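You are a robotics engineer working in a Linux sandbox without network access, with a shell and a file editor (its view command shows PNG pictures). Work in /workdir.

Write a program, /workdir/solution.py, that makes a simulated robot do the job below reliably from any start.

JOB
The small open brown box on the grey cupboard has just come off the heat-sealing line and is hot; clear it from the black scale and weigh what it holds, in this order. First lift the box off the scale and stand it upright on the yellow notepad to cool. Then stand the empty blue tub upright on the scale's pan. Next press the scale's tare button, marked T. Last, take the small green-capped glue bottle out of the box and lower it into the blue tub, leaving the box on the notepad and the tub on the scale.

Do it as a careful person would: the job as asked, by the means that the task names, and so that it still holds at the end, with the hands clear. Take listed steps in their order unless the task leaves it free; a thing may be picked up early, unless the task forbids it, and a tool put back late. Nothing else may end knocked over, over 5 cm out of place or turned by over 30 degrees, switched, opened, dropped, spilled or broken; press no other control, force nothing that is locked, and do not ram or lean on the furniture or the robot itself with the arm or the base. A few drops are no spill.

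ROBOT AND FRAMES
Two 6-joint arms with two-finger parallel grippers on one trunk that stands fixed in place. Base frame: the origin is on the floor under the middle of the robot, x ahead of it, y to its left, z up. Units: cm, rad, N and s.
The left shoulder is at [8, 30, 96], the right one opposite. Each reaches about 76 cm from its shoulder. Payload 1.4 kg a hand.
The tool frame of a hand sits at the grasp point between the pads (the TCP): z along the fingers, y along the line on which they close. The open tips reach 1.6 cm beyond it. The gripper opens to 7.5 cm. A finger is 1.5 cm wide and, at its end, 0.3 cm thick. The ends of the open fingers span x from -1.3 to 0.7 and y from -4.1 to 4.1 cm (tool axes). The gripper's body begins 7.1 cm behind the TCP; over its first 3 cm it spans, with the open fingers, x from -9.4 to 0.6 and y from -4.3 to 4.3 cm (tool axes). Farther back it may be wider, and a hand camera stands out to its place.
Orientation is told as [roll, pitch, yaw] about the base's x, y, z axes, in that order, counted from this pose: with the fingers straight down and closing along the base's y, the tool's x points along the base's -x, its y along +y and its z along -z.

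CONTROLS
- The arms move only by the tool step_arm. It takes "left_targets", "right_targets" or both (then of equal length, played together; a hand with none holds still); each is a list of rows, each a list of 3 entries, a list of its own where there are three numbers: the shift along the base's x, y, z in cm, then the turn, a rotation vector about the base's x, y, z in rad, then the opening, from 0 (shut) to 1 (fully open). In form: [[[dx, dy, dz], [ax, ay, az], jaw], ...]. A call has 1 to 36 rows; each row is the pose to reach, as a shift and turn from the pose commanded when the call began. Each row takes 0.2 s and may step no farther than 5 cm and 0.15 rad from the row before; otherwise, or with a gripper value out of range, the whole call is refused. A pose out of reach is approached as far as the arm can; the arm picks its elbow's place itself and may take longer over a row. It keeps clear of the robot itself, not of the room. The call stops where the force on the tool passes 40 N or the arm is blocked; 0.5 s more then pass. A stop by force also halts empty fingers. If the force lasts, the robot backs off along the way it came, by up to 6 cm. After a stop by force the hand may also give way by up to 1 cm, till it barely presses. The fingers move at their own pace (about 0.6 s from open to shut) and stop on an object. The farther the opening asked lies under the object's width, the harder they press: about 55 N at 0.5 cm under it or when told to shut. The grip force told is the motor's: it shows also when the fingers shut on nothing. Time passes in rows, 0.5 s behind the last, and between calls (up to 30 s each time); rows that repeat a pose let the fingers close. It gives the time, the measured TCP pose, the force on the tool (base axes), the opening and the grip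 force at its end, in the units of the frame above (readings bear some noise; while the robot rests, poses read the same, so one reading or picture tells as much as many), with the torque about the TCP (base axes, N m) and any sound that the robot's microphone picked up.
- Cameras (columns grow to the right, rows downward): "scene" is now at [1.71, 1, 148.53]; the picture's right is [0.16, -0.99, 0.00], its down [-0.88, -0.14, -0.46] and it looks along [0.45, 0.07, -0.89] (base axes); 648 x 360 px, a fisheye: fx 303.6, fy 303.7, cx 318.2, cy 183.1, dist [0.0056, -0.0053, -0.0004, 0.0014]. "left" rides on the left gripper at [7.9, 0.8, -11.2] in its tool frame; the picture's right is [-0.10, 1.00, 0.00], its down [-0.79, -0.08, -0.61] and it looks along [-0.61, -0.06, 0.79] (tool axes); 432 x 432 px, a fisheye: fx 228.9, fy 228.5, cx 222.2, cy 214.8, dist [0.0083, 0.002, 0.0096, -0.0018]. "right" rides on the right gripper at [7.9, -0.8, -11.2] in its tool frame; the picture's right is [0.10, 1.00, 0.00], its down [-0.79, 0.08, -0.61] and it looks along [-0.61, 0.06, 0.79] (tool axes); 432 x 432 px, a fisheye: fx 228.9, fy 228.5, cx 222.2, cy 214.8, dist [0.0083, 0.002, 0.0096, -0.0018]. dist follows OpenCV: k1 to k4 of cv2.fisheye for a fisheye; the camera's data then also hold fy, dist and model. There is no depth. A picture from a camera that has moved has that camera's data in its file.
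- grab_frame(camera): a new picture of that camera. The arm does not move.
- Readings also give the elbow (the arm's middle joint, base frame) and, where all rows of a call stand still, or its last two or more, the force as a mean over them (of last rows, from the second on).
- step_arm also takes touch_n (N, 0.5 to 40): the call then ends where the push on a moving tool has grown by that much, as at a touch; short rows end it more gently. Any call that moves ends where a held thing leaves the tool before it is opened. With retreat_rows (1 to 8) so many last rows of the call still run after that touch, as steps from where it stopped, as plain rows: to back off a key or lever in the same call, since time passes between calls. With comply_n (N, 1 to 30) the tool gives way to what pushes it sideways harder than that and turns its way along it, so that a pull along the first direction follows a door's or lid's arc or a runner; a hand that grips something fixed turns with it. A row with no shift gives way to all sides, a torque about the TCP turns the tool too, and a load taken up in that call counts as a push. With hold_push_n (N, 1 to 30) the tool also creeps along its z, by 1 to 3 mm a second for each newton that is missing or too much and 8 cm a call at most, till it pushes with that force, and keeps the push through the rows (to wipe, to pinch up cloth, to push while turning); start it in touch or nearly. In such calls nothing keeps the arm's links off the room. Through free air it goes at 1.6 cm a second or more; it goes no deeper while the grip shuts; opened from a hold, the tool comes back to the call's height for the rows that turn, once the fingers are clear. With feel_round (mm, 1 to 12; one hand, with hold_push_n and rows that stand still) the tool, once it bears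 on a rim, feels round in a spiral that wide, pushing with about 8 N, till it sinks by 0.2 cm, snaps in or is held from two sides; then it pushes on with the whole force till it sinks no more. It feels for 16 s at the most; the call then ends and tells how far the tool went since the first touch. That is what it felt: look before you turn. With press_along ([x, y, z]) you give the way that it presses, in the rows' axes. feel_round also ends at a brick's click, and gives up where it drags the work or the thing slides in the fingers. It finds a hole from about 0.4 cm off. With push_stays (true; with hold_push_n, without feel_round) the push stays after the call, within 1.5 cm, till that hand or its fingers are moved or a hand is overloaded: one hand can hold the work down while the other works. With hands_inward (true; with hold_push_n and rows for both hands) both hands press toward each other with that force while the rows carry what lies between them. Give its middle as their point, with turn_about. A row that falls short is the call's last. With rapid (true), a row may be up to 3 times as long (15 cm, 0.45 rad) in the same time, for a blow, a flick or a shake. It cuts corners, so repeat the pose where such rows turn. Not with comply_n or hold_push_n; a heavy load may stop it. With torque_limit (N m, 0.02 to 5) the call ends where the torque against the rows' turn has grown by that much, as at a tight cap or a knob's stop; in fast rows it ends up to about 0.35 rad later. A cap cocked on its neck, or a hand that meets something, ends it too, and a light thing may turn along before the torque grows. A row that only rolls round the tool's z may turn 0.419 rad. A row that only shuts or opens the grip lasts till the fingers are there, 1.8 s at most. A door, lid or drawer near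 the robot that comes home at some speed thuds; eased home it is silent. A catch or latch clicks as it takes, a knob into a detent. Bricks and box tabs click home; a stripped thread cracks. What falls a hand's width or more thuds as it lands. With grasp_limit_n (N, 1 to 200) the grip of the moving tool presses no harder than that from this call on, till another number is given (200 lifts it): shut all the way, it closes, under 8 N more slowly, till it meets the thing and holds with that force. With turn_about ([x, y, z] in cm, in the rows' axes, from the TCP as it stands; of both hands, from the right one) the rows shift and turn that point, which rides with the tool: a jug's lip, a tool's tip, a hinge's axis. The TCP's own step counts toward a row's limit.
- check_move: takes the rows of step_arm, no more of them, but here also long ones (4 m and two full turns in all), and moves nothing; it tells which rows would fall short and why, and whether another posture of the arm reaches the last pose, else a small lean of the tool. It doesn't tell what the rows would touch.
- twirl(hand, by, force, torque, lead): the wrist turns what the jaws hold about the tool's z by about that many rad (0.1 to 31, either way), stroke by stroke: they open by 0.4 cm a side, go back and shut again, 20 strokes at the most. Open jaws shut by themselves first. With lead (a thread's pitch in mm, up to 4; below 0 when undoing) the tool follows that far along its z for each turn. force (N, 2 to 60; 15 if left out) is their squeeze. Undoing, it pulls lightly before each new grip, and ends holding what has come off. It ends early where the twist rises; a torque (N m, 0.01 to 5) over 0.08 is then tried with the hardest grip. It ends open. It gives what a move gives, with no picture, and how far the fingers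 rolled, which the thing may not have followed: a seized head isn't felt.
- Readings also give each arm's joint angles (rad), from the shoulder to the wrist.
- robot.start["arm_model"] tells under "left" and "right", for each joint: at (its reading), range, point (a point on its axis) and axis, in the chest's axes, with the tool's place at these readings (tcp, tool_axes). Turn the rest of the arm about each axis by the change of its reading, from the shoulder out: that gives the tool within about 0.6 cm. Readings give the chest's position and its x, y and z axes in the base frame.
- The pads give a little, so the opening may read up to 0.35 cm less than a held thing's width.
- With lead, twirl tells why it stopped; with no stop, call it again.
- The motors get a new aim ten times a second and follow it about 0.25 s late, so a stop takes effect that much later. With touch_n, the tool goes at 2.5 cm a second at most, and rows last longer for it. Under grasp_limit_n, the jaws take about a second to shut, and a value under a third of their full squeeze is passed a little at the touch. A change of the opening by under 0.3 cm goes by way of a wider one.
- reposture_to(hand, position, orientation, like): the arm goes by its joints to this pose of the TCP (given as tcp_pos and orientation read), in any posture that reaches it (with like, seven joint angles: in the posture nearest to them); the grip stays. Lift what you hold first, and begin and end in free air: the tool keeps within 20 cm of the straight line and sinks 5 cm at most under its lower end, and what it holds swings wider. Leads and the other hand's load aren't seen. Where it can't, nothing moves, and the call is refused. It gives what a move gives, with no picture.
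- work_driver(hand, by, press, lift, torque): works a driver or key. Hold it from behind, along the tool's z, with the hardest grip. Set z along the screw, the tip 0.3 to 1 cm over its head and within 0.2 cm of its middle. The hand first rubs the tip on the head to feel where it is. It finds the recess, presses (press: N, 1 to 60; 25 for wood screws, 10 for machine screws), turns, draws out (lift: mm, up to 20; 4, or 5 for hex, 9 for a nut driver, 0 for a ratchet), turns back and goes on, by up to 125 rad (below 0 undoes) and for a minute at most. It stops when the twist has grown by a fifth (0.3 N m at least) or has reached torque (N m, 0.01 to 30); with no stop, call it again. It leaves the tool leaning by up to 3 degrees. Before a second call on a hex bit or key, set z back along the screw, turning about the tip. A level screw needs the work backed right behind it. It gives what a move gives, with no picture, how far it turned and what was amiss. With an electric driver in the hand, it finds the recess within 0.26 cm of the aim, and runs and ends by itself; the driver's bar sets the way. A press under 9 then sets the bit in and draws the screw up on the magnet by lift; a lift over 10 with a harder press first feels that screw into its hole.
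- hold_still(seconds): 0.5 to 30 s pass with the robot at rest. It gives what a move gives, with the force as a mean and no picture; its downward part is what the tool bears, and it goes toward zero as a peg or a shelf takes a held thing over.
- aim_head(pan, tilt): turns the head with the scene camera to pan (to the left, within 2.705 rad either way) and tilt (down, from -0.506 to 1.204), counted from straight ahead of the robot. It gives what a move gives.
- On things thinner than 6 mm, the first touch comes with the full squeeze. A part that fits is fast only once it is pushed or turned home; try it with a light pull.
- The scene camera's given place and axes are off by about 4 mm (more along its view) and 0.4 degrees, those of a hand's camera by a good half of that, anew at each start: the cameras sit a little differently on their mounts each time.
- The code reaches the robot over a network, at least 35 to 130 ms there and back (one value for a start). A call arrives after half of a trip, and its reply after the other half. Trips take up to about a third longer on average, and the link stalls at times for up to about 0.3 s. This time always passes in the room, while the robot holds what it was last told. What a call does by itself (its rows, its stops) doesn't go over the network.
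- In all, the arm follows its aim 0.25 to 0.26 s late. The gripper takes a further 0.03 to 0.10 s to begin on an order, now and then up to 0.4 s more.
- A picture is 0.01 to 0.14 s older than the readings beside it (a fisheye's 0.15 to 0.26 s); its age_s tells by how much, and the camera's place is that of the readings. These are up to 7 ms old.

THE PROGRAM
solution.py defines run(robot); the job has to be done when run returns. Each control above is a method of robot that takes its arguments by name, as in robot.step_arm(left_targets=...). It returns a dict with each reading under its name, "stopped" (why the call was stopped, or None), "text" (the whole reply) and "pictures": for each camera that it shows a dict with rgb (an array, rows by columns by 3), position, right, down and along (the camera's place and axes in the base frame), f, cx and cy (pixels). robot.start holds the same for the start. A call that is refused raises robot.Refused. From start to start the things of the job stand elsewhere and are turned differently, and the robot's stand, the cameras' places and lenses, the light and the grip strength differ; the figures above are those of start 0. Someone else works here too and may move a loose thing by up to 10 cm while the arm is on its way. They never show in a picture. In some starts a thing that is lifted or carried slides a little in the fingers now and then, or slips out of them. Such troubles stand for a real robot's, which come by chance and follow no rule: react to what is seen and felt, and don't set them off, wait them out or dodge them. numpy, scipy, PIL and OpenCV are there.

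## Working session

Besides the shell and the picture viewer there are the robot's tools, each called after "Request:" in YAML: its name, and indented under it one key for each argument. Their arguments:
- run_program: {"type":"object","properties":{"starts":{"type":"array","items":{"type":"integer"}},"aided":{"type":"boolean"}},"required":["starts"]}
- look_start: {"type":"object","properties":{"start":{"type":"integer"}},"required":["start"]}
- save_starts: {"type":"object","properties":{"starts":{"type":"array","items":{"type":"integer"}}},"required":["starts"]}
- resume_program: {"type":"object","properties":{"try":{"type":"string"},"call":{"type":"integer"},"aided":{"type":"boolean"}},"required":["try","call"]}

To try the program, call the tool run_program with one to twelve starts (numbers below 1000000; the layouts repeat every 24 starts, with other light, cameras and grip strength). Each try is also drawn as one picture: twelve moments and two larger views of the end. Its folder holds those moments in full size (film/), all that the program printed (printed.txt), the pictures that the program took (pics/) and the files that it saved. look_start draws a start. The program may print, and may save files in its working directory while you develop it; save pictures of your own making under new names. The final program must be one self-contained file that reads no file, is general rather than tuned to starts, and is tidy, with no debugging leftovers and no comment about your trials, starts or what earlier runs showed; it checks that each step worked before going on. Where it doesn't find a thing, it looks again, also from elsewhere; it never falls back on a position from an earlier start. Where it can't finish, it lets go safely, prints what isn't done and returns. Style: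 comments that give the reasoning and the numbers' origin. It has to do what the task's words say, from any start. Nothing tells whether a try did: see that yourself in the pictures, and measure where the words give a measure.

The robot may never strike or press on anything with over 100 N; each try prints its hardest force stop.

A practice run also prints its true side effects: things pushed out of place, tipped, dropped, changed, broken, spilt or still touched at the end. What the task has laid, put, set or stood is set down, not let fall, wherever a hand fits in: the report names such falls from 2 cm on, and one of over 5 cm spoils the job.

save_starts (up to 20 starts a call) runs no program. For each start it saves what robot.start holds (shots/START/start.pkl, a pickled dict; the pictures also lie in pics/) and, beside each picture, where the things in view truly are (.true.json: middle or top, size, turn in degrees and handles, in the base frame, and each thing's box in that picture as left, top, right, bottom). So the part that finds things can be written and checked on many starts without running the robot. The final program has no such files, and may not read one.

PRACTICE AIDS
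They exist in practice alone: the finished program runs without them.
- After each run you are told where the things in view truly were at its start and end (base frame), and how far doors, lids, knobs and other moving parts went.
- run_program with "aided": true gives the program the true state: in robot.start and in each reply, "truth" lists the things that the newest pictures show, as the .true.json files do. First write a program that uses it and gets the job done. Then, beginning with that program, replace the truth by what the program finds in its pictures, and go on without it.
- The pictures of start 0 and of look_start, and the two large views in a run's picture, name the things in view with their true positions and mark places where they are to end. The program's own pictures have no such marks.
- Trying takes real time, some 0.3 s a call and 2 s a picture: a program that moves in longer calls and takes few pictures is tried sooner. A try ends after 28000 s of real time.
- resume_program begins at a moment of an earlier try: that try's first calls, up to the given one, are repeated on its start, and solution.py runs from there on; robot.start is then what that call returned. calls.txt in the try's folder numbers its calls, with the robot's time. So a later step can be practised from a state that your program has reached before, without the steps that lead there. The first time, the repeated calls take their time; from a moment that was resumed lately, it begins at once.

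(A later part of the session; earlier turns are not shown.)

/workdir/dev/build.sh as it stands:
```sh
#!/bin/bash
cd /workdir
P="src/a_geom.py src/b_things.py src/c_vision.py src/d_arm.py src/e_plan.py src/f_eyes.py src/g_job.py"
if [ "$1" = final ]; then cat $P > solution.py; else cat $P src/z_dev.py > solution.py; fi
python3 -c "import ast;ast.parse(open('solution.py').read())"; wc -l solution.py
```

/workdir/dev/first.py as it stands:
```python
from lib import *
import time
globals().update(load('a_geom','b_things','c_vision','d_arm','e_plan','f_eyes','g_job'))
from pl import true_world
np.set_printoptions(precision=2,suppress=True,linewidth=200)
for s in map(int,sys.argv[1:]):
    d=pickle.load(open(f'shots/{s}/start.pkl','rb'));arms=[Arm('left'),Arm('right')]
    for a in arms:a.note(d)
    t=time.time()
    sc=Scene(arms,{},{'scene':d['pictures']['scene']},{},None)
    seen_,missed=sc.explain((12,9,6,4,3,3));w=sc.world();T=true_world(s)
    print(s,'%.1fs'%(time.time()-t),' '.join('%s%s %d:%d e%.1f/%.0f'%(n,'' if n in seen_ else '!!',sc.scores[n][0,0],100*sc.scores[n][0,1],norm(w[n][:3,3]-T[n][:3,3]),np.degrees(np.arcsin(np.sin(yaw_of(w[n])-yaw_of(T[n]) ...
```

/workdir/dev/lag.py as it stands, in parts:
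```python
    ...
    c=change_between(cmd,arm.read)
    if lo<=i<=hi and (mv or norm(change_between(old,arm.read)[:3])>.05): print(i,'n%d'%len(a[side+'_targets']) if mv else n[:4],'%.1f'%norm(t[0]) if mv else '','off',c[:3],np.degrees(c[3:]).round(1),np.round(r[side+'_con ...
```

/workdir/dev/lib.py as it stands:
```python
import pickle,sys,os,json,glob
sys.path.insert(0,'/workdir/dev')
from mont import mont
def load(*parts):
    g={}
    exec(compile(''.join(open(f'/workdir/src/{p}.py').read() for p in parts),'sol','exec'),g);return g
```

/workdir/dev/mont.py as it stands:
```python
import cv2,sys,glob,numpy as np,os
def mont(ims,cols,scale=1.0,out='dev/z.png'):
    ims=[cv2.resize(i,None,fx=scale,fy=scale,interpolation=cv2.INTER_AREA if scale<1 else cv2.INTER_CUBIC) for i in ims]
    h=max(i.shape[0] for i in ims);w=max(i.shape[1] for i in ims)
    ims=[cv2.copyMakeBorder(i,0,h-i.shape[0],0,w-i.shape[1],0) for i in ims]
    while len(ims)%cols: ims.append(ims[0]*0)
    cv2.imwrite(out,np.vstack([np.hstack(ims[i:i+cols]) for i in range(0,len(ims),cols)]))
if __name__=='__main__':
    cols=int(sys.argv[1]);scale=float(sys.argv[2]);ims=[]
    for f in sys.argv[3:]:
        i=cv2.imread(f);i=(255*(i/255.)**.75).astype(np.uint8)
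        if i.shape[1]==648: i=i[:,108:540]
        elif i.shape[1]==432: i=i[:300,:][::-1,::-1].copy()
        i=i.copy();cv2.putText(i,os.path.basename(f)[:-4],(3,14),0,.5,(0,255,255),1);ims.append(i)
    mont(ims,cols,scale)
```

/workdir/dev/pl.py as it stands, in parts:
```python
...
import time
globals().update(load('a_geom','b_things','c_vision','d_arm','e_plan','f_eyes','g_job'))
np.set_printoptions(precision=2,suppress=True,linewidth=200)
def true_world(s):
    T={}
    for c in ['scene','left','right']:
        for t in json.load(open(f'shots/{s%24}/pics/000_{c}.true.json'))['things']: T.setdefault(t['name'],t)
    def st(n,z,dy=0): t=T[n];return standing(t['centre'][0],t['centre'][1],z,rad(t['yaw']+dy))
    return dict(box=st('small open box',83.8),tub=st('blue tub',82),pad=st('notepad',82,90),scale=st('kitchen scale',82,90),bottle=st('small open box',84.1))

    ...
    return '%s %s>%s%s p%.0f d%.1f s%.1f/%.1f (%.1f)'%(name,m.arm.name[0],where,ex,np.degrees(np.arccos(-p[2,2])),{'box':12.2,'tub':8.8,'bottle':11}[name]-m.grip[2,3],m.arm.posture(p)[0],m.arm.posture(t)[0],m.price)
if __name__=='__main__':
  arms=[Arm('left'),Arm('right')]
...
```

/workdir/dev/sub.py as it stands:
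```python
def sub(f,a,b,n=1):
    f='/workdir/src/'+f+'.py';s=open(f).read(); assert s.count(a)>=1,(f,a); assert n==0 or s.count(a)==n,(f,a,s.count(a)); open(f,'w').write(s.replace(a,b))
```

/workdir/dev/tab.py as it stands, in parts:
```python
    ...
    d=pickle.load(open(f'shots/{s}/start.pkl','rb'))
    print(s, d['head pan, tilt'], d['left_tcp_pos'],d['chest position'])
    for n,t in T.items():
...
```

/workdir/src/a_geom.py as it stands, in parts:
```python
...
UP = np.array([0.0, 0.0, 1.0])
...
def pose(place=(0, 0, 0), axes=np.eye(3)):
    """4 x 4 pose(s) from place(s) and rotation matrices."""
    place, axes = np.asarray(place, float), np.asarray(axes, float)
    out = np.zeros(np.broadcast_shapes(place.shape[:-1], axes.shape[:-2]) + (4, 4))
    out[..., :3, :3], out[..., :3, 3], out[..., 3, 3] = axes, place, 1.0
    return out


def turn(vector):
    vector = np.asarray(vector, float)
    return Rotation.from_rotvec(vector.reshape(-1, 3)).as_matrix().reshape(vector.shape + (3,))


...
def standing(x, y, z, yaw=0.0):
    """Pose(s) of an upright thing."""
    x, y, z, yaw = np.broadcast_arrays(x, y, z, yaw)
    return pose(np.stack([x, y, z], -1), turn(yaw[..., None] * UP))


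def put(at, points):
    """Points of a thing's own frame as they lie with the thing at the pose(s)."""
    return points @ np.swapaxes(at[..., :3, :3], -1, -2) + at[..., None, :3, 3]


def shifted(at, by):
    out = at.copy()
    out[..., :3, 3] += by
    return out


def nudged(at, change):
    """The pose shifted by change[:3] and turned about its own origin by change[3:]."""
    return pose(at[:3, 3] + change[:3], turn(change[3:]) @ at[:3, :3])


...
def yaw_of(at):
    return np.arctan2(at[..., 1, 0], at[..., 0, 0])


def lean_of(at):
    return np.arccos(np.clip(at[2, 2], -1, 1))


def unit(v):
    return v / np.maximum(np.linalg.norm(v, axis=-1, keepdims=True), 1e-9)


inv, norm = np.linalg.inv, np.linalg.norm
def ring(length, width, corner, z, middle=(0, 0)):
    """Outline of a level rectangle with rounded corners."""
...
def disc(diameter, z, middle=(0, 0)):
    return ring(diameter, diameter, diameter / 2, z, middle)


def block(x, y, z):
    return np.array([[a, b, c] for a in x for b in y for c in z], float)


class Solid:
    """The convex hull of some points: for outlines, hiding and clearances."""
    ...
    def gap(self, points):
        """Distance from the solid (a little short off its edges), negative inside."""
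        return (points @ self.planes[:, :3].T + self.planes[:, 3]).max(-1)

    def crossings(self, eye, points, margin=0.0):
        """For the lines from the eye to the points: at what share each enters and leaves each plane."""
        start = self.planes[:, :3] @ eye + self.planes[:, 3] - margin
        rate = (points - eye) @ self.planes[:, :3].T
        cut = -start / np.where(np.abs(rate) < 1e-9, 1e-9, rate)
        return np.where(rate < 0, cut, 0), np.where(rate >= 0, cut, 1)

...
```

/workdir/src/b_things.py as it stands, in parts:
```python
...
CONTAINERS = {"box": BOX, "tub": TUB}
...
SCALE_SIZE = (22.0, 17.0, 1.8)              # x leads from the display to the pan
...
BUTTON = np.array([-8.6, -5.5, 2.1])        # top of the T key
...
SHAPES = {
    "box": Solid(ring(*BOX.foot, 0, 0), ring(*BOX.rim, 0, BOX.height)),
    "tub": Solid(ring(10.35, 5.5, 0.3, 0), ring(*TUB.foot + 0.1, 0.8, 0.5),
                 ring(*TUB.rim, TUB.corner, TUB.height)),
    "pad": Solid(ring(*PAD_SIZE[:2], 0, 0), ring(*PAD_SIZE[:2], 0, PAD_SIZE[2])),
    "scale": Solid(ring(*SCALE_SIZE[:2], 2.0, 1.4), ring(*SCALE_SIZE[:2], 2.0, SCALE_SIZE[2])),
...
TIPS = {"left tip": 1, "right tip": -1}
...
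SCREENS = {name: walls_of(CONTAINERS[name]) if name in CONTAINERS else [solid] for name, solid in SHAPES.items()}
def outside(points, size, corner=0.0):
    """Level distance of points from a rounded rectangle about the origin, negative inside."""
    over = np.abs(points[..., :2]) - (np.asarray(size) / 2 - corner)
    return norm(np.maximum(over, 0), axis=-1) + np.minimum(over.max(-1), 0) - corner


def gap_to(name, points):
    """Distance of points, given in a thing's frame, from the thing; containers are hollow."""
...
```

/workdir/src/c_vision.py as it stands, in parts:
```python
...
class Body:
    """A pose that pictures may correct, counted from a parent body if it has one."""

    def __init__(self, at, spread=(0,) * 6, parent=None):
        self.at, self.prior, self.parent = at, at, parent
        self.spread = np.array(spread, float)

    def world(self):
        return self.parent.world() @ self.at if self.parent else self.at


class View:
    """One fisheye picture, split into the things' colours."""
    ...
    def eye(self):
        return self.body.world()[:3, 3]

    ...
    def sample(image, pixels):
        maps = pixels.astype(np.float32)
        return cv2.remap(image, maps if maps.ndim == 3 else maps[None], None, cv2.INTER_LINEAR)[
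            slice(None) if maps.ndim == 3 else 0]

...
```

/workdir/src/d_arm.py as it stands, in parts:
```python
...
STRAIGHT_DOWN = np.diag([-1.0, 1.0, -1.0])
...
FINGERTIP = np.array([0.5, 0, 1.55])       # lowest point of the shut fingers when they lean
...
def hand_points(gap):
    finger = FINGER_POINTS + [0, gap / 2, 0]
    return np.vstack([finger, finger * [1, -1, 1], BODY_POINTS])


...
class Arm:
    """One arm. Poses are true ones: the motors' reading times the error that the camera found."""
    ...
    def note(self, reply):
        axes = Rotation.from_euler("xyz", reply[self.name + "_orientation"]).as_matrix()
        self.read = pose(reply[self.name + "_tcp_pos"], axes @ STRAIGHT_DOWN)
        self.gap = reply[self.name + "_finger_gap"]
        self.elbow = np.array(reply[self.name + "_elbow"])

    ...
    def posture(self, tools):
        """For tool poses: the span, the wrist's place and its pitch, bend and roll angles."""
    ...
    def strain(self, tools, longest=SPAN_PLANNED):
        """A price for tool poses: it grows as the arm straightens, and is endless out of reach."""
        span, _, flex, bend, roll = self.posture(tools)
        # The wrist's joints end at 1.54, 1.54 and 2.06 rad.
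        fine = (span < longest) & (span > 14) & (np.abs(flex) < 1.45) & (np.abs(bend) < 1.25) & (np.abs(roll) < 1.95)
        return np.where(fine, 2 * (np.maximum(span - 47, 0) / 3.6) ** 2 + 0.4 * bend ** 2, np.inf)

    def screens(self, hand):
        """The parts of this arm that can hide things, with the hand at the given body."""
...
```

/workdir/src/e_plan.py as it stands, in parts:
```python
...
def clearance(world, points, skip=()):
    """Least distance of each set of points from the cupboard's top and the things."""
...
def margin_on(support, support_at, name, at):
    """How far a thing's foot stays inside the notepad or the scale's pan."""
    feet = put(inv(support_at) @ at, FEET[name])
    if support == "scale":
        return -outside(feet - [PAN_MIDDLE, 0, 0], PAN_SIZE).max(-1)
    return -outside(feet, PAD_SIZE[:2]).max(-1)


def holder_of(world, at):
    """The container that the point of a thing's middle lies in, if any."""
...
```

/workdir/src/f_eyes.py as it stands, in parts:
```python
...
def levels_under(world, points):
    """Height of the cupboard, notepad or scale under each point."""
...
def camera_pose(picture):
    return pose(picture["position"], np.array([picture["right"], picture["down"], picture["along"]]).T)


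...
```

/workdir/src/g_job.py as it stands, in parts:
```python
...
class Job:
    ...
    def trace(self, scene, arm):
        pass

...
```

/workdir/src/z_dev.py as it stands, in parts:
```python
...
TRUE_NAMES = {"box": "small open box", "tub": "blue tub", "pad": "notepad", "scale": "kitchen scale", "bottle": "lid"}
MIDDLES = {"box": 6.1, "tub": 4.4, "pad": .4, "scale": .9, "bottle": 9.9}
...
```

Request:
run_program:
  starts: [4,5,0,15]
  aided: true

```text
start 4: the program ran to its end; ended at 9 s after 5 calls; force stops 0; side effects: none; picture: runs/010_start4/film.png
truly, at the start (base frame, cm): small open box middle [64.8, -4.1, 89.9], turned 0.0 degrees; notepad middle [62.4, -34.3, 82.4], turned 44.0 degrees; blue tub middle [74.3, 27.1, 86.4], turned 70.0 degrees; kitchen scale pan top [64.8, -4.1, 83.8], turned -90.0 degrees; kitchen scale tare button middle [54.4, -9.6, 83.9], slid to -0.0 (shut 0.0, open 0.2); glue bottle middle [64.8, -4.1, 89.4], turned 0.0 degrees; blue tray top [74.3, 27.1, 82.4], turned 70.0 degrees; crossed-out label middle [57.0, 19.1, 82.1], turned 0.0 degrees; right grey cupboard door middle [47.7, -27.3, 65.0], turned to 0.0 degrees (shut 0.0, open 108.0); shipping label middle [57.0, 13.7, 82.0], turned 0.0 degrees; left grey cupboard door middle [47.7, 27.3, 65.0], turned to 0.0 degrees (shut 0.0, open 108.0); label backing sheet middle [57.0, 11.0, 82.0], turned 0.0 degrees; shipping label middle [57.0, 8.3, 82.0], turned 0.0 degrees; sponge middle [64.5, 50.8, 83.6]; shipping label middle [57.0, 2.9, 82.0], turned 0.0 degrees; kitchen scale middle [63.0, -4.1, 82.9], turned -90.0 degrees
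truly, at the end (base frame, cm): small open box middle [64.8, -4.1, 89.9], turned 0.0 degrees; notepad middle [62.4, -34.3, 82.4], turned 44.0 degrees; blue tub middle [74.3, 27.1, 86.4], turned 70.0 degrees; kitchen scale pan top [64.8, -4.1, 83.8], turned -90.0 degrees; kitchen scale tare button middle [54.4, -9.6, 83.9], slid to -0.0 (shut 0.0, open 0.2); glue bottle middle [64.8, -4.1, 89.4], turned 0.0 degrees; blue tray top [74.3, 27.1, 82.4], turned 70.0 degrees; sponge middle [64.5, 50.8, 83.6]; crossed-out label middle [57.0, 19.1, 82.1], turned 0.0 degrees; right grey cupboard door middle [47.7, -27.3, 65.0], turned to 0.0 degrees (shut 0.0, open 108.0)
truly, parts that move: kitchen scale tare button slides from 0 (shut) to 2 (open) mm: -0 at the start, -0 to -0 on the way, -0 at the end; right grey cupboard door turns from 0 (shut) to 108 (open) degrees: 0 at the start, 0 to 0 on the way, 0 at the end; left grey cupboard door turns from 0 (shut) to 108 (open) degrees: 0 at the start, 0 to 0 on the way, 0 at the end

start 5: the program ran to its end; ended at 9 s after 5 calls; force stops 0; side effects: none; picture: runs/010_start5/film.png
truly, at the start (base frame, cm): small open box middle [64.8, 13.4, 89.9], turned 0.0 degrees; notepad middle [62.9, -12.6, 82.4], turned 96.0 degrees; blue tub middle [68.8, 36.1, 86.4], turned -72.0 degrees; kitchen scale pan top [64.8, 13.4, 83.8], turned -90.0 degrees; kitchen scale tare button middle [54.4, 7.9, 83.9], slid to -0.0 (shut 0.0, open 0.2); glue bottle middle [64.8, 13.4, 89.4], turned 0.0 degrees; blue tray top [68.8, 36.1, 82.4], turned -72.0 degrees; label backing sheet middle [57.0, 31.0, 82.0], turned 0.0 degrees; shipping label middle [57.0, 28.3, 82.1], turned 0.0 degrees; shipping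 label middle [57.0, 33.7, 82.1], turned 0.0 degrees; shipping label middle [57.0, 22.9, 82.1], turned 0.0 degrees; crossed-out label middle [57.0, 39.1, 82.1], turned 0.0 degrees; kitchen scale middle [63.0, 13.4, 82.9], turned -90.0 degrees; left grey cupboard door middle [47.7, 47.3, 65.0], turned to 0.0 degrees (shut 0.0, open 108.0); lid middle [64.8, 13.4, 94.0], turned 0.0 degrees; right grey cupboard door middle [47.7, -7.3, 65.0], turned to 0.0 degrees (shut 0.0, open 108.0)
truly, at the end (base frame, cm): small open box middle [64.8, 13.4, 89.9], turned 0.0 degrees; notepad middle [62.9, -12.6, 82.4], turned 96.0 degrees; blue tub middle [68.8, 36.1, 86.4], turned -72.0 degrees; kitchen scale pan top [64.8, 13.4, 83.8], turned -90.0 degrees; kitchen scale tare button middle [54.4, 7.9, 83.9], slid to -0.0 (shut 0.0, open 0.2); glue bottle middle [64.8, 13.4, 89.4], turned 0.0 degrees; blue tray top [68.8, 36.1, 82.4], turned -72.0 degrees; crossed-out label middle [57.0, 39.1, 82.1], turned 0.0 degrees; shipping label middle [57.0, 33.7, 82.1], turned 0.0 degrees; label backing sheet middle [57.0, 31.0, 82.0], turned 0.0 degrees; shipping label middle [57.0, 28.3, 82.1], turned 0.0 degrees; shipping label middle [57.0, 22.9, 82.1], turned 0.0 degrees; left grey cupboard door middle [47.7, 47.3, 65.0], turned to 0.0 degrees (shut 0.0, open 108.0); lid middle [64.8, 13.4, 94.0], turned 0.0 degrees
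truly, parts that move: kitchen scale tare button slides from 0 (shut) to 2 (open) mm: -0 at the start, -0 to -0 on the way, -0 at the end; left grey cupboard door turns from 0 (shut) to 108 (open) degrees: 0 at the start, 0 to 0 on the way, 0 at the end; right grey cupboard door turns from 0 (shut) to 108 (open) degrees: 0 at the start, 0 to 0 on the way, 0 at the end

start 0: the program ran to its end; ended at 9 s after 5 calls; force stops 0; side effects: none; picture: runs/010_start0/film.png
truly, at the start (base frame, cm): small open box middle [64.8, 18.0, 89.9], turned 0.0 degrees; notepad middle [66.7, -15.0, 82.4], turned 114.0 degrees; blue tub middle [75.6, 35.2, 86.4], turned 95.0 degrees; kitchen scale pan top [64.8, 18.0, 83.8], turned -90.0 degrees; kitchen scale tare button middle [54.4, 12.5, 83.9], slid to -0.0 (shut 0.0, open 0.2); glue bottle middle [64.8, 18.0, 89.4], turned 0.0 degrees; blue tray top [75.6, 35.2, 82.4], turned 95.0 degrees; label backing sheet middle [57.0, 31.0, 82.0], turned 0.0 degrees; shipping label middle [57.0, 28.3, 82.0], turned 0.0 degrees; shipping label middle [57.0, 33.7, 82.0], turned 0.0 degrees; crossed-out label middle [57.0, 39.1, 82.0], turned 0.0 degrees; kitchen scale middle [63.0, 18.0, 82.9], turned -90.0 degrees; lid middle [64.8, 18.0, 94.0], turned 0.0 degrees; left grey cupboard door middle [47.7, 47.3, 65.0], turned to 0.0 degrees (shut 0.0, open 108.0); right grey cupboard door middle [47.7, -7.3, 65.0], turned to 0.0 degrees (shut 0.0, open 108.0)
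truly, at the end (base frame, cm): small open box middle [64.8, 18.0, 89.9], turned 0.0 degrees; notepad middle [66.7, -15.0, 82.4], turned 114.0 degrees; blue tub middle [75.6, 35.2, 86.4], turned 95.0 degrees; kitchen scale pan top [64.8, 18.0, 83.8], turned -90.0 degrees; kitchen scale tare button middle [54.4, 12.5, 83.9], slid to -0.0 (shut 0.0, open 0.2); glue bottle middle [64.8, 18.0, 89.4], turned 0.0 degrees; blue tray top [75.6, 35.2, 82.4], turned 95.0 degrees; crossed-out label middle [57.0, 39.1, 82.0], turned 0.0 degrees; shipping label middle [57.0, 33.7, 82.0], turned 0.0 degrees; label backing sheet middle [57.0, 31.0, 82.0], turned 0.0 degrees; shipping label middle [57.0, 28.3, 82.0], turned 0.0 degrees; lid middle [64.8, 18.0, 94.0], turned 0.0 degrees; left grey cupboard door middle [47.7, 47.3, 65.0], turned to 0.0 degrees (shut 0.0, open 108.0); kitchen scale middle [63.0, 18.0, 82.9], turned -90.0 degrees
truly, parts that move: kitchen scale tare button slides from 0 (shut) to 2 (open) mm: -0 at the start, -0 to -0 on the way, -0 at the end; left grey cupboard door turns from 0 (shut) to 108 (open) degrees: 0 at the start, 0 to 0 on the way, 0 at the end; right grey cupboard door turns from 0 (shut) to 108 (open) degrees: 0 at the start, 0 to 0 on the way, 0 at the end

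start 15: the program ran to its end; ended at 9 s after 5 calls; force stops 0; side effects: none; picture: runs/010_start15/film.png
truly, at the start (base frame, cm): small open box middle [64.8, -2.0, 89.9], turned 0.0 degrees; notepad middle [68.7, -35.7, 82.4], turned 86.0 degrees; blue tub middle [73.9, 31.2, 86.4], turned -70.0 degrees; kitchen scale pan top [64.8, -2.0, 83.8], turned -90.0 degrees; kitchen scale tare button middle [54.4, -7.5, 83.9], slid to -0.0 (shut 0.0, open 0.2); glue bottle middle [64.8, -2.0, 89.4], turned 0.0 degrees; blue tray top [73.9, 31.2, 82.4], turned -70.0 degrees; crossed-out label middle [57.0, 19.1, 82.0], turned 0.0 degrees; right grey cupboard door middle [47.7, -27.3, 65.0], turned to 0.0 degrees (shut 0.0, open 108.0); shipping label middle [57.0, 13.7, 82.0], turned 0.0 degrees; left grey cupboard door middle [47.7, 27.3, 65.0], turned to 0.0 degrees (shut 0.0, open 108.0); label backing sheet middle [57.0, 11.0, 82.0], turned 0.0 degrees; shipping label middle [57.0, 8.3, 82.0], turned 0.0 degrees; sponge middle [64.5, 50.8, 83.6]; shipping label middle [57.0, 2.9, 82.0], turned 0.0 degrees; kitchen scale middle [63.0, -2.0, 82.9], turned -90.0 degrees
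truly, at the end (base frame, cm): small open box middle [64.8, -2.0, 89.9], turned 0.0 degrees; notepad middle [68.7, -35.7, 82.4], turned 86.0 degrees; blue tub middle [73.9, 31.2, 86.4], turned -70.0 degrees; kitchen scale pan top [64.8, -2.0, 83.8], turned -90.0 degrees; kitchen scale tare button middle [54.4, -7.5, 83.9], slid to -0.0 (shut 0.0, open 0.2); glue bottle middle [64.8, -2.0, 89.4], turned 0.0 degrees; blue tray top [73.9, 31.2, 82.4], turned -70.0 degrees; sponge middle [64.5, 50.8, 83.6]; crossed-out label middle [57.0, 19.1, 82.0], turned 0.0 degrees
truly, parts that move: kitchen scale tare button slides from 0 (shut) to 2 (open) mm: -0 at the start, -0 to -0 on the way, -0 at the end; right grey cupboard door turns from 0 (shut) to 108 (open) degrees: 0 at the start, 0 to 0 on the way, 0 at the end; left grey cupboard door turns from 0 (shut) to 108 (open) degrees: 0 at the start, 0 to 0 on the way, 0 at the end
```

```bash
cd /workdir; cat > dev/tr.sh <<'E'
#!/bin/bash
for s in "$@"; do d=$(ls -d /workdir/runs/*_start$s | tail -1); echo "== $d"; cat $d/trace.txt; done
E
chmod +x dev/tr.sh; dev/tr.sh 4 5
```

```text
== /workdir/runs/010_start4
CRASH Traceback (most recent call last):
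  File "solution.py", line 1409, in run
    real_run(recorder)
    ~~~~~~~~^^^^^^^^^^
  File "solution.py", line 1313, in run
    Job(robot).work()
    ~~~~~~~~~~~~~~~^^
  File "solution.py", line 1291, in work
    self.survey()
    ~~~~~~~~~~~^^
  File "solution.py", line 1134, in survey
    self.look()
    ~~~~~~~~~^^
  File "solution.py", line 1124, in look
    self.trace(scene, arm)
    ~~~~~~~~~~^^^^^^^^^^^^
  File "solution.py", line 1359, in trace
    e = t and e - getattr(r, "bias", 0)
              ~~^~~~~~~~~~~~~~~~~~~~~~~
TypeError: unsupported operand type(s) for -: 'float' and 'function'

real 22 s, own 3 s
== /workdir/runs/010_start5
CRASH Traceback (most recent call last):
  File "solution.py", line 1409, in run
    real_run(recorder)
    ~~~~~~~~^^^^^^^^^^
  File "solution.py", line 1313, in run
    Job(robot).work()
    ~~~~~~~~~~~~~~~^^
  File "solution.py", line 1291, in work
    self.survey()
    ~~~~~~~~~~~^^
  File "solution.py", line 1134, in survey
    self.look()
    ~~~~~~~~~^^
  File "solution.py", line 1124, in look
    self.trace(scene, arm)
    ~~~~~~~~~~^^^^^^^^^^^^
  File "solution.py", line 1359, in trace
    e = t and e - getattr(r, "bias", 0)
              ~~^~~~~~~~~~~~~~~~~~~~~~~
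TypeError: unsupported operand type(s) for -: 'float' and 'function'

real 23 s, own 3 s
```

```bash
cd /workdir/dev; python3 - <<'E'
from sub import sub
sub('z_dev','not hasattr(r, "bias")','r.bias is None')
sub('z_dev','e = t and e - getattr(r, "bias", 0)','e = t and e - (0 if r.bias is None else r.bias)')
sub('z_dev','self.truth, self.last, self.looks = {}, robot.start, []','self.truth, self.last, self.looks, self.bias = {}, robot.start, [], None')
E
cat > mock.py <<'E'
"""Offline smoke test: kinematic robot, flat-coloured ray-cast pictures.  mock.py START [event ...]"""
from lib import *
import cv2,time
G=load('a_geom','b_things','c_vision','d_arm','e_plan','f_eyes','g_job','z_dev');globals().update(G)
from pl import true_world
np.set_printoptions(precision=2,suppress=True,linewidth=200)
class Mock:
    class Refused(Exception): pass
    def draw(self,*a): pass
    def __init__(s,start,events):
        s.w=true_world(start);d=pickle.load(open(f'/workdir/shots/{start%24}/start.pkl','rb'));s.d=d;s.events=events
        s.a={n:Arm(n) for n in('left','right')};s.held=None;s.n=0;s.tare=0;s.head=d['head pan, tilt'];s.rays={};s.count={}
        r=np.random.default_rng(start)
        for n,a in s.a.items():
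            a.note(d);a.aimed=a.read.copy();a.error=nudged(np.eye(4),r.normal(size=6)*([.5]*3+[.025]*3));a.cam=inv(a.read)@camera_pose(d['pictures'][n])
        s.start={**d,**s.reply()}
    def reply(s,stopped=None):
        o={'stopped':stopped,'text':'','t':s.n}
        for n,a in s.a.items():
            o.update({n+'_tcp_pos':list(a.read[:3,3]),n+'_orientation':list(Rotation.from_matrix(a.read[:3,:3]@STRAIGHT_DOWN).as_euler('xyz')),n+'_finger_gap':a.gap,
              n+'_elbow':list((np.array([8,30*a.side,96])+a.posture(a.at())[1])/2+[0,0,12]),n+'_contact_force':[0,0,0]})
        return o
    def hold_still(s,seconds): return s.reply()
    def aim_head(s,pan,tilt): s.head=pan,tilt;return s.reply()
    def put_thing(s,name,at):
        if holder_of(s.w,s.w['bottle'])==name: s.w['bottle']=at@inv(s.w[name])@s.w['bottle']
        s.w[name]=at
    def level(s,name,at):
        h=name=='bottle' and holder_of(s.w,standing(*at[:2,3],84))
        return s.w[h][2,3]+CONTAINERS[h].floor if h else levels_under(s.w,at[None,:3,3])[0]
    def drop(s,lie=False):
        a,name,g=s.held;at=s.w[name];z=s.level(name,at);print('      [mock] %s let go %.1f high'%(name,at[2,3]-z))
        s.put_thing(name,standing(*at[:2,3],z,yaw_of(at)));s.held=None
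        if lie: s.w[name]=lie(s,name)
    def step_arm(s,left_targets=None,right_targets=None,**k):
        s.n+=1
        for n,rows in(('left',left_targets),('right',right_targets)):
            if not rows: continue
            a=s.a[n];assert 1<=len(rows)<=36;prev=np.zeros(6);base=a.aimed
            for r in rows:
                c=np.r_[r[0],r[1]];assert norm((c-prev)[:3])<=5 and norm((c-prev)[3:])<=.15 and 0<=r[2]<=1,(c,prev);prev=c
                a.aimed=nudged(base,c);a.read=a.aimed.copy();a.gap=r[2]*7.5
                if not np.isfinite(a.strain(a.at(),51.7)): print('      [mock] out of reach',a.posture(a.at())[0].round(1))
                if s.held and s.held[0] is a:
                    name=s.held[1];wd=2.55 if name=='bottle' else .2
                    if a.gap>wd+.2: s.drop();continue
                    a.gap=wd;at=a.at()@inv(s.held[2]);low=s.level(name,at)-at[2,3]
                    if low>0 and lean_of(at)<.3: a.read=shifted(a.read,low*UP)
                    s.put_thing(name,a.at()@inv(s.held[2]))
                elif not s.held:
                    for name in('bottle','box','tub'):
                        line=put(inv(s.w[name])@a.at(),np.array([[.3,y,.8] for y in np.linspace(-.4,.4,9)]))
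                        if a.gap<(2.7 if name=='bottle' else .3) and gap_to(name,line).min()<.1: s.held=a,name,inv(s.w[name])@a.at();a.gap=2.55 if name=='bottle' else .2;s.count[name]=s.count.get(name,0)+1;break
                tip=(inv(s.w['scale'])@a.at()@np.r_[FINGERTIP,1])[:3]-BUTTON
                if a.gap<.1 and norm(tip[:2])<3 and tip[2]<-.2:
                    a.read=shifted(a.read,(-.2-tip[2])*UP)
                    if norm(tip[:2])<1.1 and tip[2]<-1: s.tare=s.weight()
                skip=(s.held[1],) if s.held else ()
                if a.gap>1 and clearance(s.w,put(a.at(),hand_points(a.gap)),skip)<-.1 and not (a.gap<2.9 and len(set(map(str,[q[0] for q in rows])))==1): print('      [mock] touch',s.n,{m:round(gap_to(m,put(inv(t)@a.at(),hand_points(a.gap))).min(),1) for m,t in s.w.items()})
                for e in list(s.events):
                    out=e(s,a)
                    if out: s.events.remove(e)
                    if isinstance(out,str): return s.reply(out)
        return s.reply()
    def weight(s):
        return sum(m for n,m in(('box',20),('tub',45),('bottle',45)) if outside(put(inv(s.w['scale']),s.w[n][None,:3,3]),SCALE_SIZE[:2])[0]<0 and not(s.held and s.held[1]==n))
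    def grab_frame(s,camera):
        p=dict(s.d['pictures'][camera])
        if camera=='scene':
            R=turn([0,0,s.head[0]])@turn([0,s.head[1],0]);told=true=pose([3.7,.8,151.1],np.array([-R[:,1],-R[:,2],R[:,0]]).T)
        else: a=s.a[camera];told,true=a.read@a.cam,a.at()@a.cam
        p.update(position=told[:3,3],right=told[:3,0],down=told[:3,1],along=told[:3,2])
        v=View(p,Body(np.eye(4)))
        if camera not in s.rays: s.rays[camera]=v.rays(np.stack(np.meshgrid(np.arange(v.width),np.arange(v.height)),-1)).reshape(-1,3).astype(np.float32)
        rays=s.rays[camera]@true[:3,:3].T.astype(np.float32);eye=true[:3,3];depth=np.full(len(rays),1e3,np.float32);im=np.tile(np.float32([140,150,185]),(len(rays),1))
        parts=[(Solid(block([47,92],[-50,70],[0,82])),np.eye(4),(100,105,112)),(SHAPES['scale'],s.w['scale'],(35,36,42)),(SHAPES['display'],s.w['scale'],(140,160,145)),(SHAPES['pad'],s.w['pad'],(165,170,115)),
          (Solid(disc(3.2,0),disc(3.2,8.8)),s.w['bottle'],(120,70,20)),(Solid(disc(2.7,8.8),disc(2.7,11)),s.w['bottle'],(15,90,55))]
        txt=str(s.weight()-s.tare)+' g'
        for i,ch in enumerate(txt):
            y=(len(txt)/2-i-.5)*1.05
            if ch!=' ': parts.append((Solid(block([-9.3,-8.1],[y-.35,y+.35],[1.9,1.92])),s.w['scale'],(30,35,30)))
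        for n,col in(('box',(95,75,35)),('tub',(20,25,110))):
            c=CONTAINERS[n];parts+=[(q,s.w[n],col) for q in SCREENS[n]+[Solid(ring(*c.foot,0,0),ring(*c.foot,0,c.floor))]]
        for a in s.a.values():
            parts+=[(q,b.world(),(40,40,42)) for q,b,_ in a.screens(Body(a.at()))[:-2] if q.gap(put(inv(b.world()),eye[None]))[0]>1]
            parts+=[(SHAPES[n],a.at()@pose([0,sd*a.gap/2,0]),(40,40,42)) for n,sd in TIPS.items()]
        for q,at,col in parts:
            c=put(at,q.corners);m=c.mean(0)-eye;rr=norm(c-c.mean(0),axis=1).max()
            idx=np.nonzero(rays@unit(m)>(np.sqrt(1-(rr/norm(m))**2) if rr<norm(m) else -1))[0]
            e=put(inv(at),eye[None])[0];en,le=q.crossings(e,e+300*rays[idx]@at[:3,:3]);t=en.max(1)*300
            hit=(t<le.min(1)*300)&(t<depth[idx])&(t>0);depth[idx[hit]]=t[hit];im[idx[hit]]=col
        p['rgb']=cv2.GaussianBlur(im.reshape(v.height,v.width,3),(0,0),.6).astype(np.uint8)
        T=[dict(name=TRUE_NAMES[n],centre=put(at,np.array([[0,0,MIDDLES[n]]]))[0]) for n,at in s.w.items()]
        return dict(pictures={camera:p},truth=T)
def mover(name,d,dyaw=0,near=9):
    def e(s,a):
        if not s.held and gap_to(name,put(inv(s.w[name]),a.at()[None,:3,3]))[0]<near and s.n>8:
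            print('      [mock] moved',name);at=nudged(s.w[name],np.r_[d,0,0,0,dyaw]);at[2,3]=82 if name in('pad','scale') else s.level(name,at);s.put_thing(name,at);return True
    return e
def slip(name,after,lie=False):
    def e(s,a):
        if s.held and s.held[1]==name and norm(s.w[name][:3,3]-e.__dict__.setdefault('p',s.w[name][:3,3]))>after:
            s.drop(lie);a.gap=0;return 'the held thing left the tool'
    return e
def slide(name,after,c):
    def e(s,a):
        if s.held and s.held[1]==name and norm(s.w[name][:3,3]-e.__dict__.setdefault('p',s.w[name][:3,3]))>after:
            at=s.w[name];tcp=a.at()[:3,3];at=shifted(pose(tcp,turn(c[3]*a.at()[:3,1]))@shifted(at,-tcp),c[:3]);s.held=a,name,inv(at)@a.at();print('      [mock] slid');return True
    return e
def lying(yaw): return lambda s,n:standing(*s.w[n][:2,3],s.w[n][2,3]+1.6,yaw)@pose([-3,0,0],turn([0,np.pi/2,0]))
def leaning_in(yaw,lean): return lambda s,n:standing(*s.w[n][:2,3],s.w[n][2,3]+1.6*np.sin(lean),yaw+yaw_of(s.w[holder_of(s.w,s.w[n])]))@pose([0,0,0],turn([0,lean,0]))
if __name__=='__main__':
    m=Mock(int(sys.argv[1]),[eval(e) for e in sys.argv[2:]]);t=time.time();G['run'](m);w=m.w
    print('END box margin %.1f tub margin %.1f tare %d bottle in %s calls %d %.0fs'%(margin_on('pad',w['pad'],'box',w['box']),margin_on('scale',w['scale'],'tub',w['tub']),m.tare,holder_of(w,w['bottle']),m.n,time.time()-t))
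E
cd ..; export OMP_NUM_THREADS=1 OPENBLAS_NUM_THREADS=1; (python3 dev/mock.py 0 > /tmp/m0 2>&1 &  python3 dev/mock.py 5 > /tmp/m5 2>&1; wait); grep -v '^#\|lower' /tmp/m0 | uniq | tail -30;  grep -v '^#\|lower' /tmp/m5 | uniq | tail -20
```

```text
Traceback (most recent call last):
  File "/workdir/dev/mock.py", line 113, in <module>
    m=Mock(int(sys.argv[1]),[eval(e) for e in sys.argv[2:]]);t=time.time();G['run'](m);w=m.w
                                                                           ~~~~~~~~^^^
  File "sol", line 1405, in run
  File "sol", line 1313, in run
  File "sol", line 1291, in work
  File "sol", line 1136, in survey
Setback: not seen: scale
mount [-0. -0. -0.  0.  0. -0.]
mount [ 0.    0.   -0.01 -0.    0.    0.  ]
PLAN box left > [ 58.  -11.9  82.8] gap 2.9 pitch 52 yaw -0 grip [-2.5  4.  10.8] span 42.1/47.1 price 5.8
      [mock] box let go 0.0 high
PLAN tub left > [64.8 13.4 83.8] gap 3.8 pitch 48 yaw 13 grip [-6.   0.5  6.8] span 45.2/45.1 price 4.2
      [mock] tub let go 0.0 high
   press [ 0.   0.  -0.2] 0.204463142071603
   press [ 0.01  0.   -0.2 ] 0.9044631420716058
   press [ 0.01  0.   -0.2 ] 1.6044631420716087
   press [ 0.01  0.   -0.2 ] 2.3044631420716115
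   press [ 0.01  0.   -0.2 ] 3.0044631420716144
   press [ 0.   0.  -0.2] 3.704463142071617
PLAN bottle left > [65.  13.  84.2] gap 3.4 pitch 56 yaw -24 grip [-0.   0.  10.6] span 49.2/44.0 price 3.7
      [mock] bottle let go 0.0 high
END box margin 2.4 tub margin 1.1 tare 45 bottle in tub calls 118 34s
```

```bash
cd /workdir/dev; python3 - <<'E'
from sub import sub
sub('c_vision','''    if name in TIPS:  ''','''    if name in ("scale", "pad"):            # a container may stand on them before it is found
        keep &= view.sample(view.masks["cover"], pixels) == 0
    if name in TIPS:  ''')
sub('c_vision','''for name, mask in masks.items()}
''','''for name, mask in masks.items()}
        solid = cv2.erode(self.masks["box"] + self.masks["tub"], np.ones((4, 4)))
        self.masks["cover"] = cv2.dilate(solid, np.ones((8, 8)))
''')
E
cd ..; export OMP_NUM_THREADS=1 OPENBLAS_NUM_THREADS=1; python3 dev/first.py 0 2 3 9 12 14 19; python3 dev/mock.py 0 2>&1 | grep -v '^#\|lower\|press' | uniq | tail; dev/build.sh
```

```text
0 1.0s scale 23:100 e0.9/0 pad 104:100 e0.9/-0 box 37:97 e0.6/-0 tub 21:100 e0.9/-2 bottle 15:100 e0.6/-0
2 0.9s scale!! 6:100 e1.2/-1 pad 114:98 e1.5/0 box 36:94 e1.2/0 tub NONE bottle 14:100 e1.4/-0
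3 1.1s scale 21:100 e0.8/0 pad 109:99 e1.0/0 box 36:91 e0.9/0 tub 23:91 e3.3/79 bottle 14:100 e0.7/0
9 0.9s scale 21:100 e0.5/0 pad 104:94 e0.9/0 box 37:94 e0.6/-1 tub NONE bottle 15:100 e0.6/-1
12 0.8s scale 22:100 e0.4/0 pad 96:96 e0.1/0 box 36:86 e0.3/-2 tub 13:92 e4.4/-82 bottle 15:100 e0.5/-2
14 0.7s scale 23:100 e0.7/1 pad 116:98 e0.8/-0 box 37:94 e0.6/-0 tub NONE bottle 15:100 e0.8/-0
19 0.9s scale 22:100 e0.4/0 pad 97:98 e0.6/-0 box 38:97 e0.7/-0 tub 25:96 e0.3/0 bottle 15:100 e0.3/-0
mount [ 0.    0.   -0.01 -0.    0.    0.  ]
PLAN box left > [ 59.6 -16.8  82.8] gap 2.9 pitch 68 yaw -0 grip [-1.5 -4.  11.6] span 39.6/48.3 price 9.5
      [mock] box let go 0.0 high
PLAN tub left > [64.8 18.  83.8] gap 3.8 pitch 64 yaw 2 grip [-6.1  0.5  8.2] span 48.8/38.8 price 8.7
      [mock] tub let go 0.0 high
PLAN bottle right > [56.9 -3.  82. ] gap 5.0 pitch 44 yaw 24 grip [0.  0.2 9.9] span 44.7/46.4 price 5.9
      [mock] bottle let go 0.0 high
PLAN bottle left > [65.1 18.  84.2] gap 5.0 pitch 60 yaw -30 grip [-0.1  0.  10. ] span 42.0/42.2 price 0.0
      [mock] bottle let go 0.0 high
END box margin 2.8 tub margin 1.6 tare 45 bottle in tub calls 144 31s
1420 solution.py
```

Request:
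run_program:
  starts: [4,5,0]
  aided: true

```text
start 4: the program ran to its end; ended at 288 s after 234 calls; force stops 0; side effects: blue tray is still touched; picture: runs/011_start4/film.png
truly, at the start (base frame, cm): small open box middle [64.8, -4.1, 89.9], turned 0.0 degrees; notepad middle [62.4, -34.3, 82.4], turned 44.0 degrees; blue tub middle [74.3, 27.1, 86.4], turned 70.0 degrees; kitchen scale pan top [64.8, -4.1, 83.8], turned -90.0 degrees; kitchen scale tare button middle [54.4, -9.6, 83.9], slid to -0.0 (shut 0.0, open 0.2); glue bottle middle [64.8, -4.1, 89.4], turned 0.0 degrees; blue tray top [74.3, 27.1, 82.4], turned 70.0 degrees; crossed-out label middle [57.0, 19.1, 82.1], turned 0.0 degrees; right grey cupboard door middle [47.7, -27.3, 65.0], turned to 0.0 degrees (shut 0.0, open 108.0); shipping label middle [57.0, 13.7, 82.0], turned 0.0 degrees; left grey cupboard door middle [47.7, 27.3, 65.0], turned to 0.0 degrees (shut 0.0, open 108.0); label backing sheet middle [57.0, 11.0, 82.0], turned 0.0 degrees; shipping label middle [57.0, 8.3, 82.0], turned 0.0 degrees; sponge middle [64.5, 50.8, 83.6]; shipping label middle [57.0, 2.9, 82.0], turned 0.0 degrees; kitchen scale middle [63.0, -4.1, 82.9], turned -90.0 degrees
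truly, at the end (base frame, cm): small open box middle [64.6, -35.4, 88.9], turned -65.0 degrees; notepad middle [62.4, -34.3, 82.4], turned 44.0 degrees; blue tub middle [64.4, -9.0, 88.8], turned 18.0 degrees; kitchen scale pan top [63.4, -8.9, 83.8], turned -100.0 degrees; kitchen scale tare button middle [52.2, -12.6, 83.9], slid to -0.0 (shut 0.0, open 0.2); kitchen scale middle [61.6, -8.6, 82.9], turned -100.0 degrees; shipping label middle [56.7, 1.4, 82.1], turned 1.0 degrees; shipping label middle [56.6, 6.8, 82.1], turned 1.0 degrees; label backing sheet middle [56.6, 9.5, 82.0], turned 1.0 degrees; shipping label middle [56.6, 12.2, 82.1], turned 1.0 degrees; crossed-out label middle [56.5, 17.6, 82.1], turned 1.0 degrees; lid middle [64.6, -35.4, 92.9], turned -66.0 degrees; pen pot middle [87.0, 19.0, 86.9], turned 0.0 degrees; right grey cupboard door middle [47.7, -27.3, 65.0], turned to 0.0 degrees (shut 0.0, open 108.0); sponge middle [64.5, 50.8, 83.6]; left grey cupboard door middle [47.7, 27.3, 65.0], turned to 0.0 degrees (shut 0.0, open 108.0)
truly, parts that move: kitchen scale tare button slides from 0 (shut) to 2 (open) mm: -0 at the start, -0 to -0 on the way, -0 at the end; right grey cupboard door turns from 0 (shut) to 108 (open) degrees: 0 at the start, 0 to 0 on the way, 0 at the end; left grey cupboard door turns from 0 (shut) to 108 (open) degrees: 0 at the start, 0 to 0 on the way, 0 at the end

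start 5: the program ran to its end; ended at 130 s after 106 calls; force stops 0; side effects: cancelled label was pushed out of place; label was pushed out of place; label was pushed out of place; label was pushed out of place; blue tray is still touched; picture: runs/011_start5/film.png
truly, at the start (base frame, cm): small open box middle [64.8, 13.4, 89.9], turned 0.0 degrees; notepad middle [62.9, -12.6, 82.4], turned 96.0 degrees; blue tub middle [68.8, 36.1, 86.4], turned -72.0 degrees; kitchen scale pan top [64.8, 13.4, 83.8], turned -90.0 degrees; kitchen scale tare button middle [54.4, 7.9, 83.9], slid to -0.0 (shut 0.0, open 0.2); glue bottle middle [64.8, 13.4, 89.4], turned 0.0 degrees; blue tray top [68.8, 36.1, 82.4], turned -72.0 degrees; label backing sheet middle [57.0, 31.0, 82.0], turned 0.0 degrees; shipping label middle [57.0, 28.3, 82.1], turned 0.0 degrees; shipping label middle [57.0, 33.7, 82.1], turned 0.0 degrees; shipping label middle [57.0, 22.9, 82.1], turned 0.0 degrees; crossed-out label middle [57.0, 39.1, 82.1], turned 0.0 degrees; kitchen scale middle [63.0, 13.4, 82.9], turned -90.0 degrees; left grey cupboard door middle [47.7, 47.3, 65.0], turned to 0.0 degrees (shut 0.0, open 108.0); lid middle [64.8, 13.4, 94.0], turned 0.0 degrees; right grey cupboard door middle [47.7, -7.3, 65.0], turned to 0.0 degrees (shut 0.0, open 108.0)
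truly, at the end (base frame, cm): small open box middle [58.0, -14.4, 88.9], turned -26.0 degrees; notepad middle [62.7, -14.6, 82.4], turned 94.0 degrees; blue tub middle [65.5, 17.5, 88.5], turned -86.0 degrees; kitchen scale pan top [64.3, 3.4, 83.8], turned -86.0 degrees; kitchen scale tare button middle [54.4, -2.9, 83.9], slid to -0.0 (shut 0.0, open 0.2); glue bottle middle [58.0, -14.4, 88.4], turned -26.0 degrees; blue tray top [65.4, 17.9, 84.5], turned -86.0 degrees; shipping label middle [55.1, 23.1, 82.1], turned 4.0 degrees; label backing sheet middle [55.3, 20.4, 82.0], turned 4.0 degrees; shipping label middle [55.5, 17.7, 82.1], turned 4.0 degrees; crossed-out label middle [54.7, 28.5, 82.1], turned 4.0 degrees; shipping label middle [55.9, 12.3, 82.1], turned 4.0 degrees; kitchen scale middle [62.6, 3.3, 82.9], turned -86.0 degrees; pen pot middle [87.0, 39.0, 86.9], turned 0.0 degrees; lid middle [58.0, -14.4, 92.9], turned -26.0 degrees; left grey cupboard door middle [47.7, 47.3, 65.0], turned to 0.0 degrees (shut 0.0, open 108.0)
truly, parts that move: kitchen scale tare button slides from 0 (shut) to 2 (open) mm: -0 at the start, -0 to -0 on the way, -0 at the end; left grey cupboard door turns from 0 (shut) to 108 (open) degrees: 0 at the start, 0 to 0 on the way, 0 at the end; right grey cupboard door turns from 0 (shut) to 108 (open) degrees: 0 at the start, 0 to 0 on the way, 0 at the end

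start 0: the program ran to its end; ended at 372 s after 312 calls; force stops 0; side effects: none; picture: runs/011_start0/film.png
truly, at the start (base frame, cm): small open box middle [64.8, 18.0, 89.9], turned 0.0 degrees; notepad middle [66.7, -15.0, 82.4], turned 114.0 degrees; blue tub middle [75.6, 35.2, 86.4], turned 95.0 degrees; kitchen scale pan top [64.8, 18.0, 83.8], turned -90.0 degrees; kitchen scale tare button middle [54.4, 12.5, 83.9], slid to -0.0 (shut 0.0, open 0.2); glue bottle middle [64.8, 18.0, 89.4], turned 0.0 degrees; blue tray top [75.6, 35.2, 82.4], turned 95.0 degrees; label backing sheet middle [57.0, 31.0, 82.0], turned 0.0 degrees; shipping label middle [57.0, 28.3, 82.0], turned 0.0 degrees; shipping label middle [57.0, 33.7, 82.0], turned 0.0 degrees; crossed-out label middle [57.0, 39.1, 82.0], turned 0.0 degrees; kitchen scale middle [63.0, 18.0, 82.9], turned -90.0 degrees; lid middle [64.8, 18.0, 94.0], turned 0.0 degrees; left grey cupboard door middle [47.7, 47.3, 65.0], turned to 0.0 degrees (shut 0.0, open 108.0); right grey cupboard door middle [47.7, -7.3, 65.0], turned to 0.0 degrees (shut 0.0, open 108.0)
truly, at the end (base frame, cm): small open box middle [61.3, -16.0, 88.9], turned -66.0 degrees; notepad middle [66.7, -15.0, 82.4], turned 114.0 degrees; blue tub middle [66.0, 18.0, 88.2], turned 89.0 degrees; kitchen scale pan top [64.9, 18.0, 83.8], turned -90.0 degrees; kitchen scale tare button middle [54.4, 12.6, 83.9], slid to -0.0 (shut 0.0, open 0.2); glue bottle middle [67.1, 17.9, 89.5], turned -39.0 degrees; blue tray top [66.0, 18.0, 84.2], turned 89.0 degrees; crossed-out label middle [57.1, 39.1, 82.0], turned 0.0 degrees; shipping label middle [57.1, 33.7, 82.0], turned 0.0 degrees; label backing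 sheet middle [57.1, 31.0, 82.0], turned 0.0 degrees; shipping label middle [57.1, 28.3, 82.0], turned 0.0 degrees; left grey cupboard door middle [47.7, 47.3, 65.0], turned to 0.0 degrees (shut 0.0, open 108.0); lid middle [67.1, 17.9, 94.1], turned -39.0 degrees
truly, parts that move: kitchen scale tare button slides from 0 (shut) to 2 (open) mm: -0 at the start, -0 to 2 on the way, -0 at the end; left grey cupboard door turns from 0 (shut) to 108 (open) degrees: 0 at the start, 0 to 0 on the way, 0 at the end; right grey cupboard door turns from 0 (shut) to 108 (open) degrees: 0 at the start, 0 to 0 on the way, 0 at the end
```

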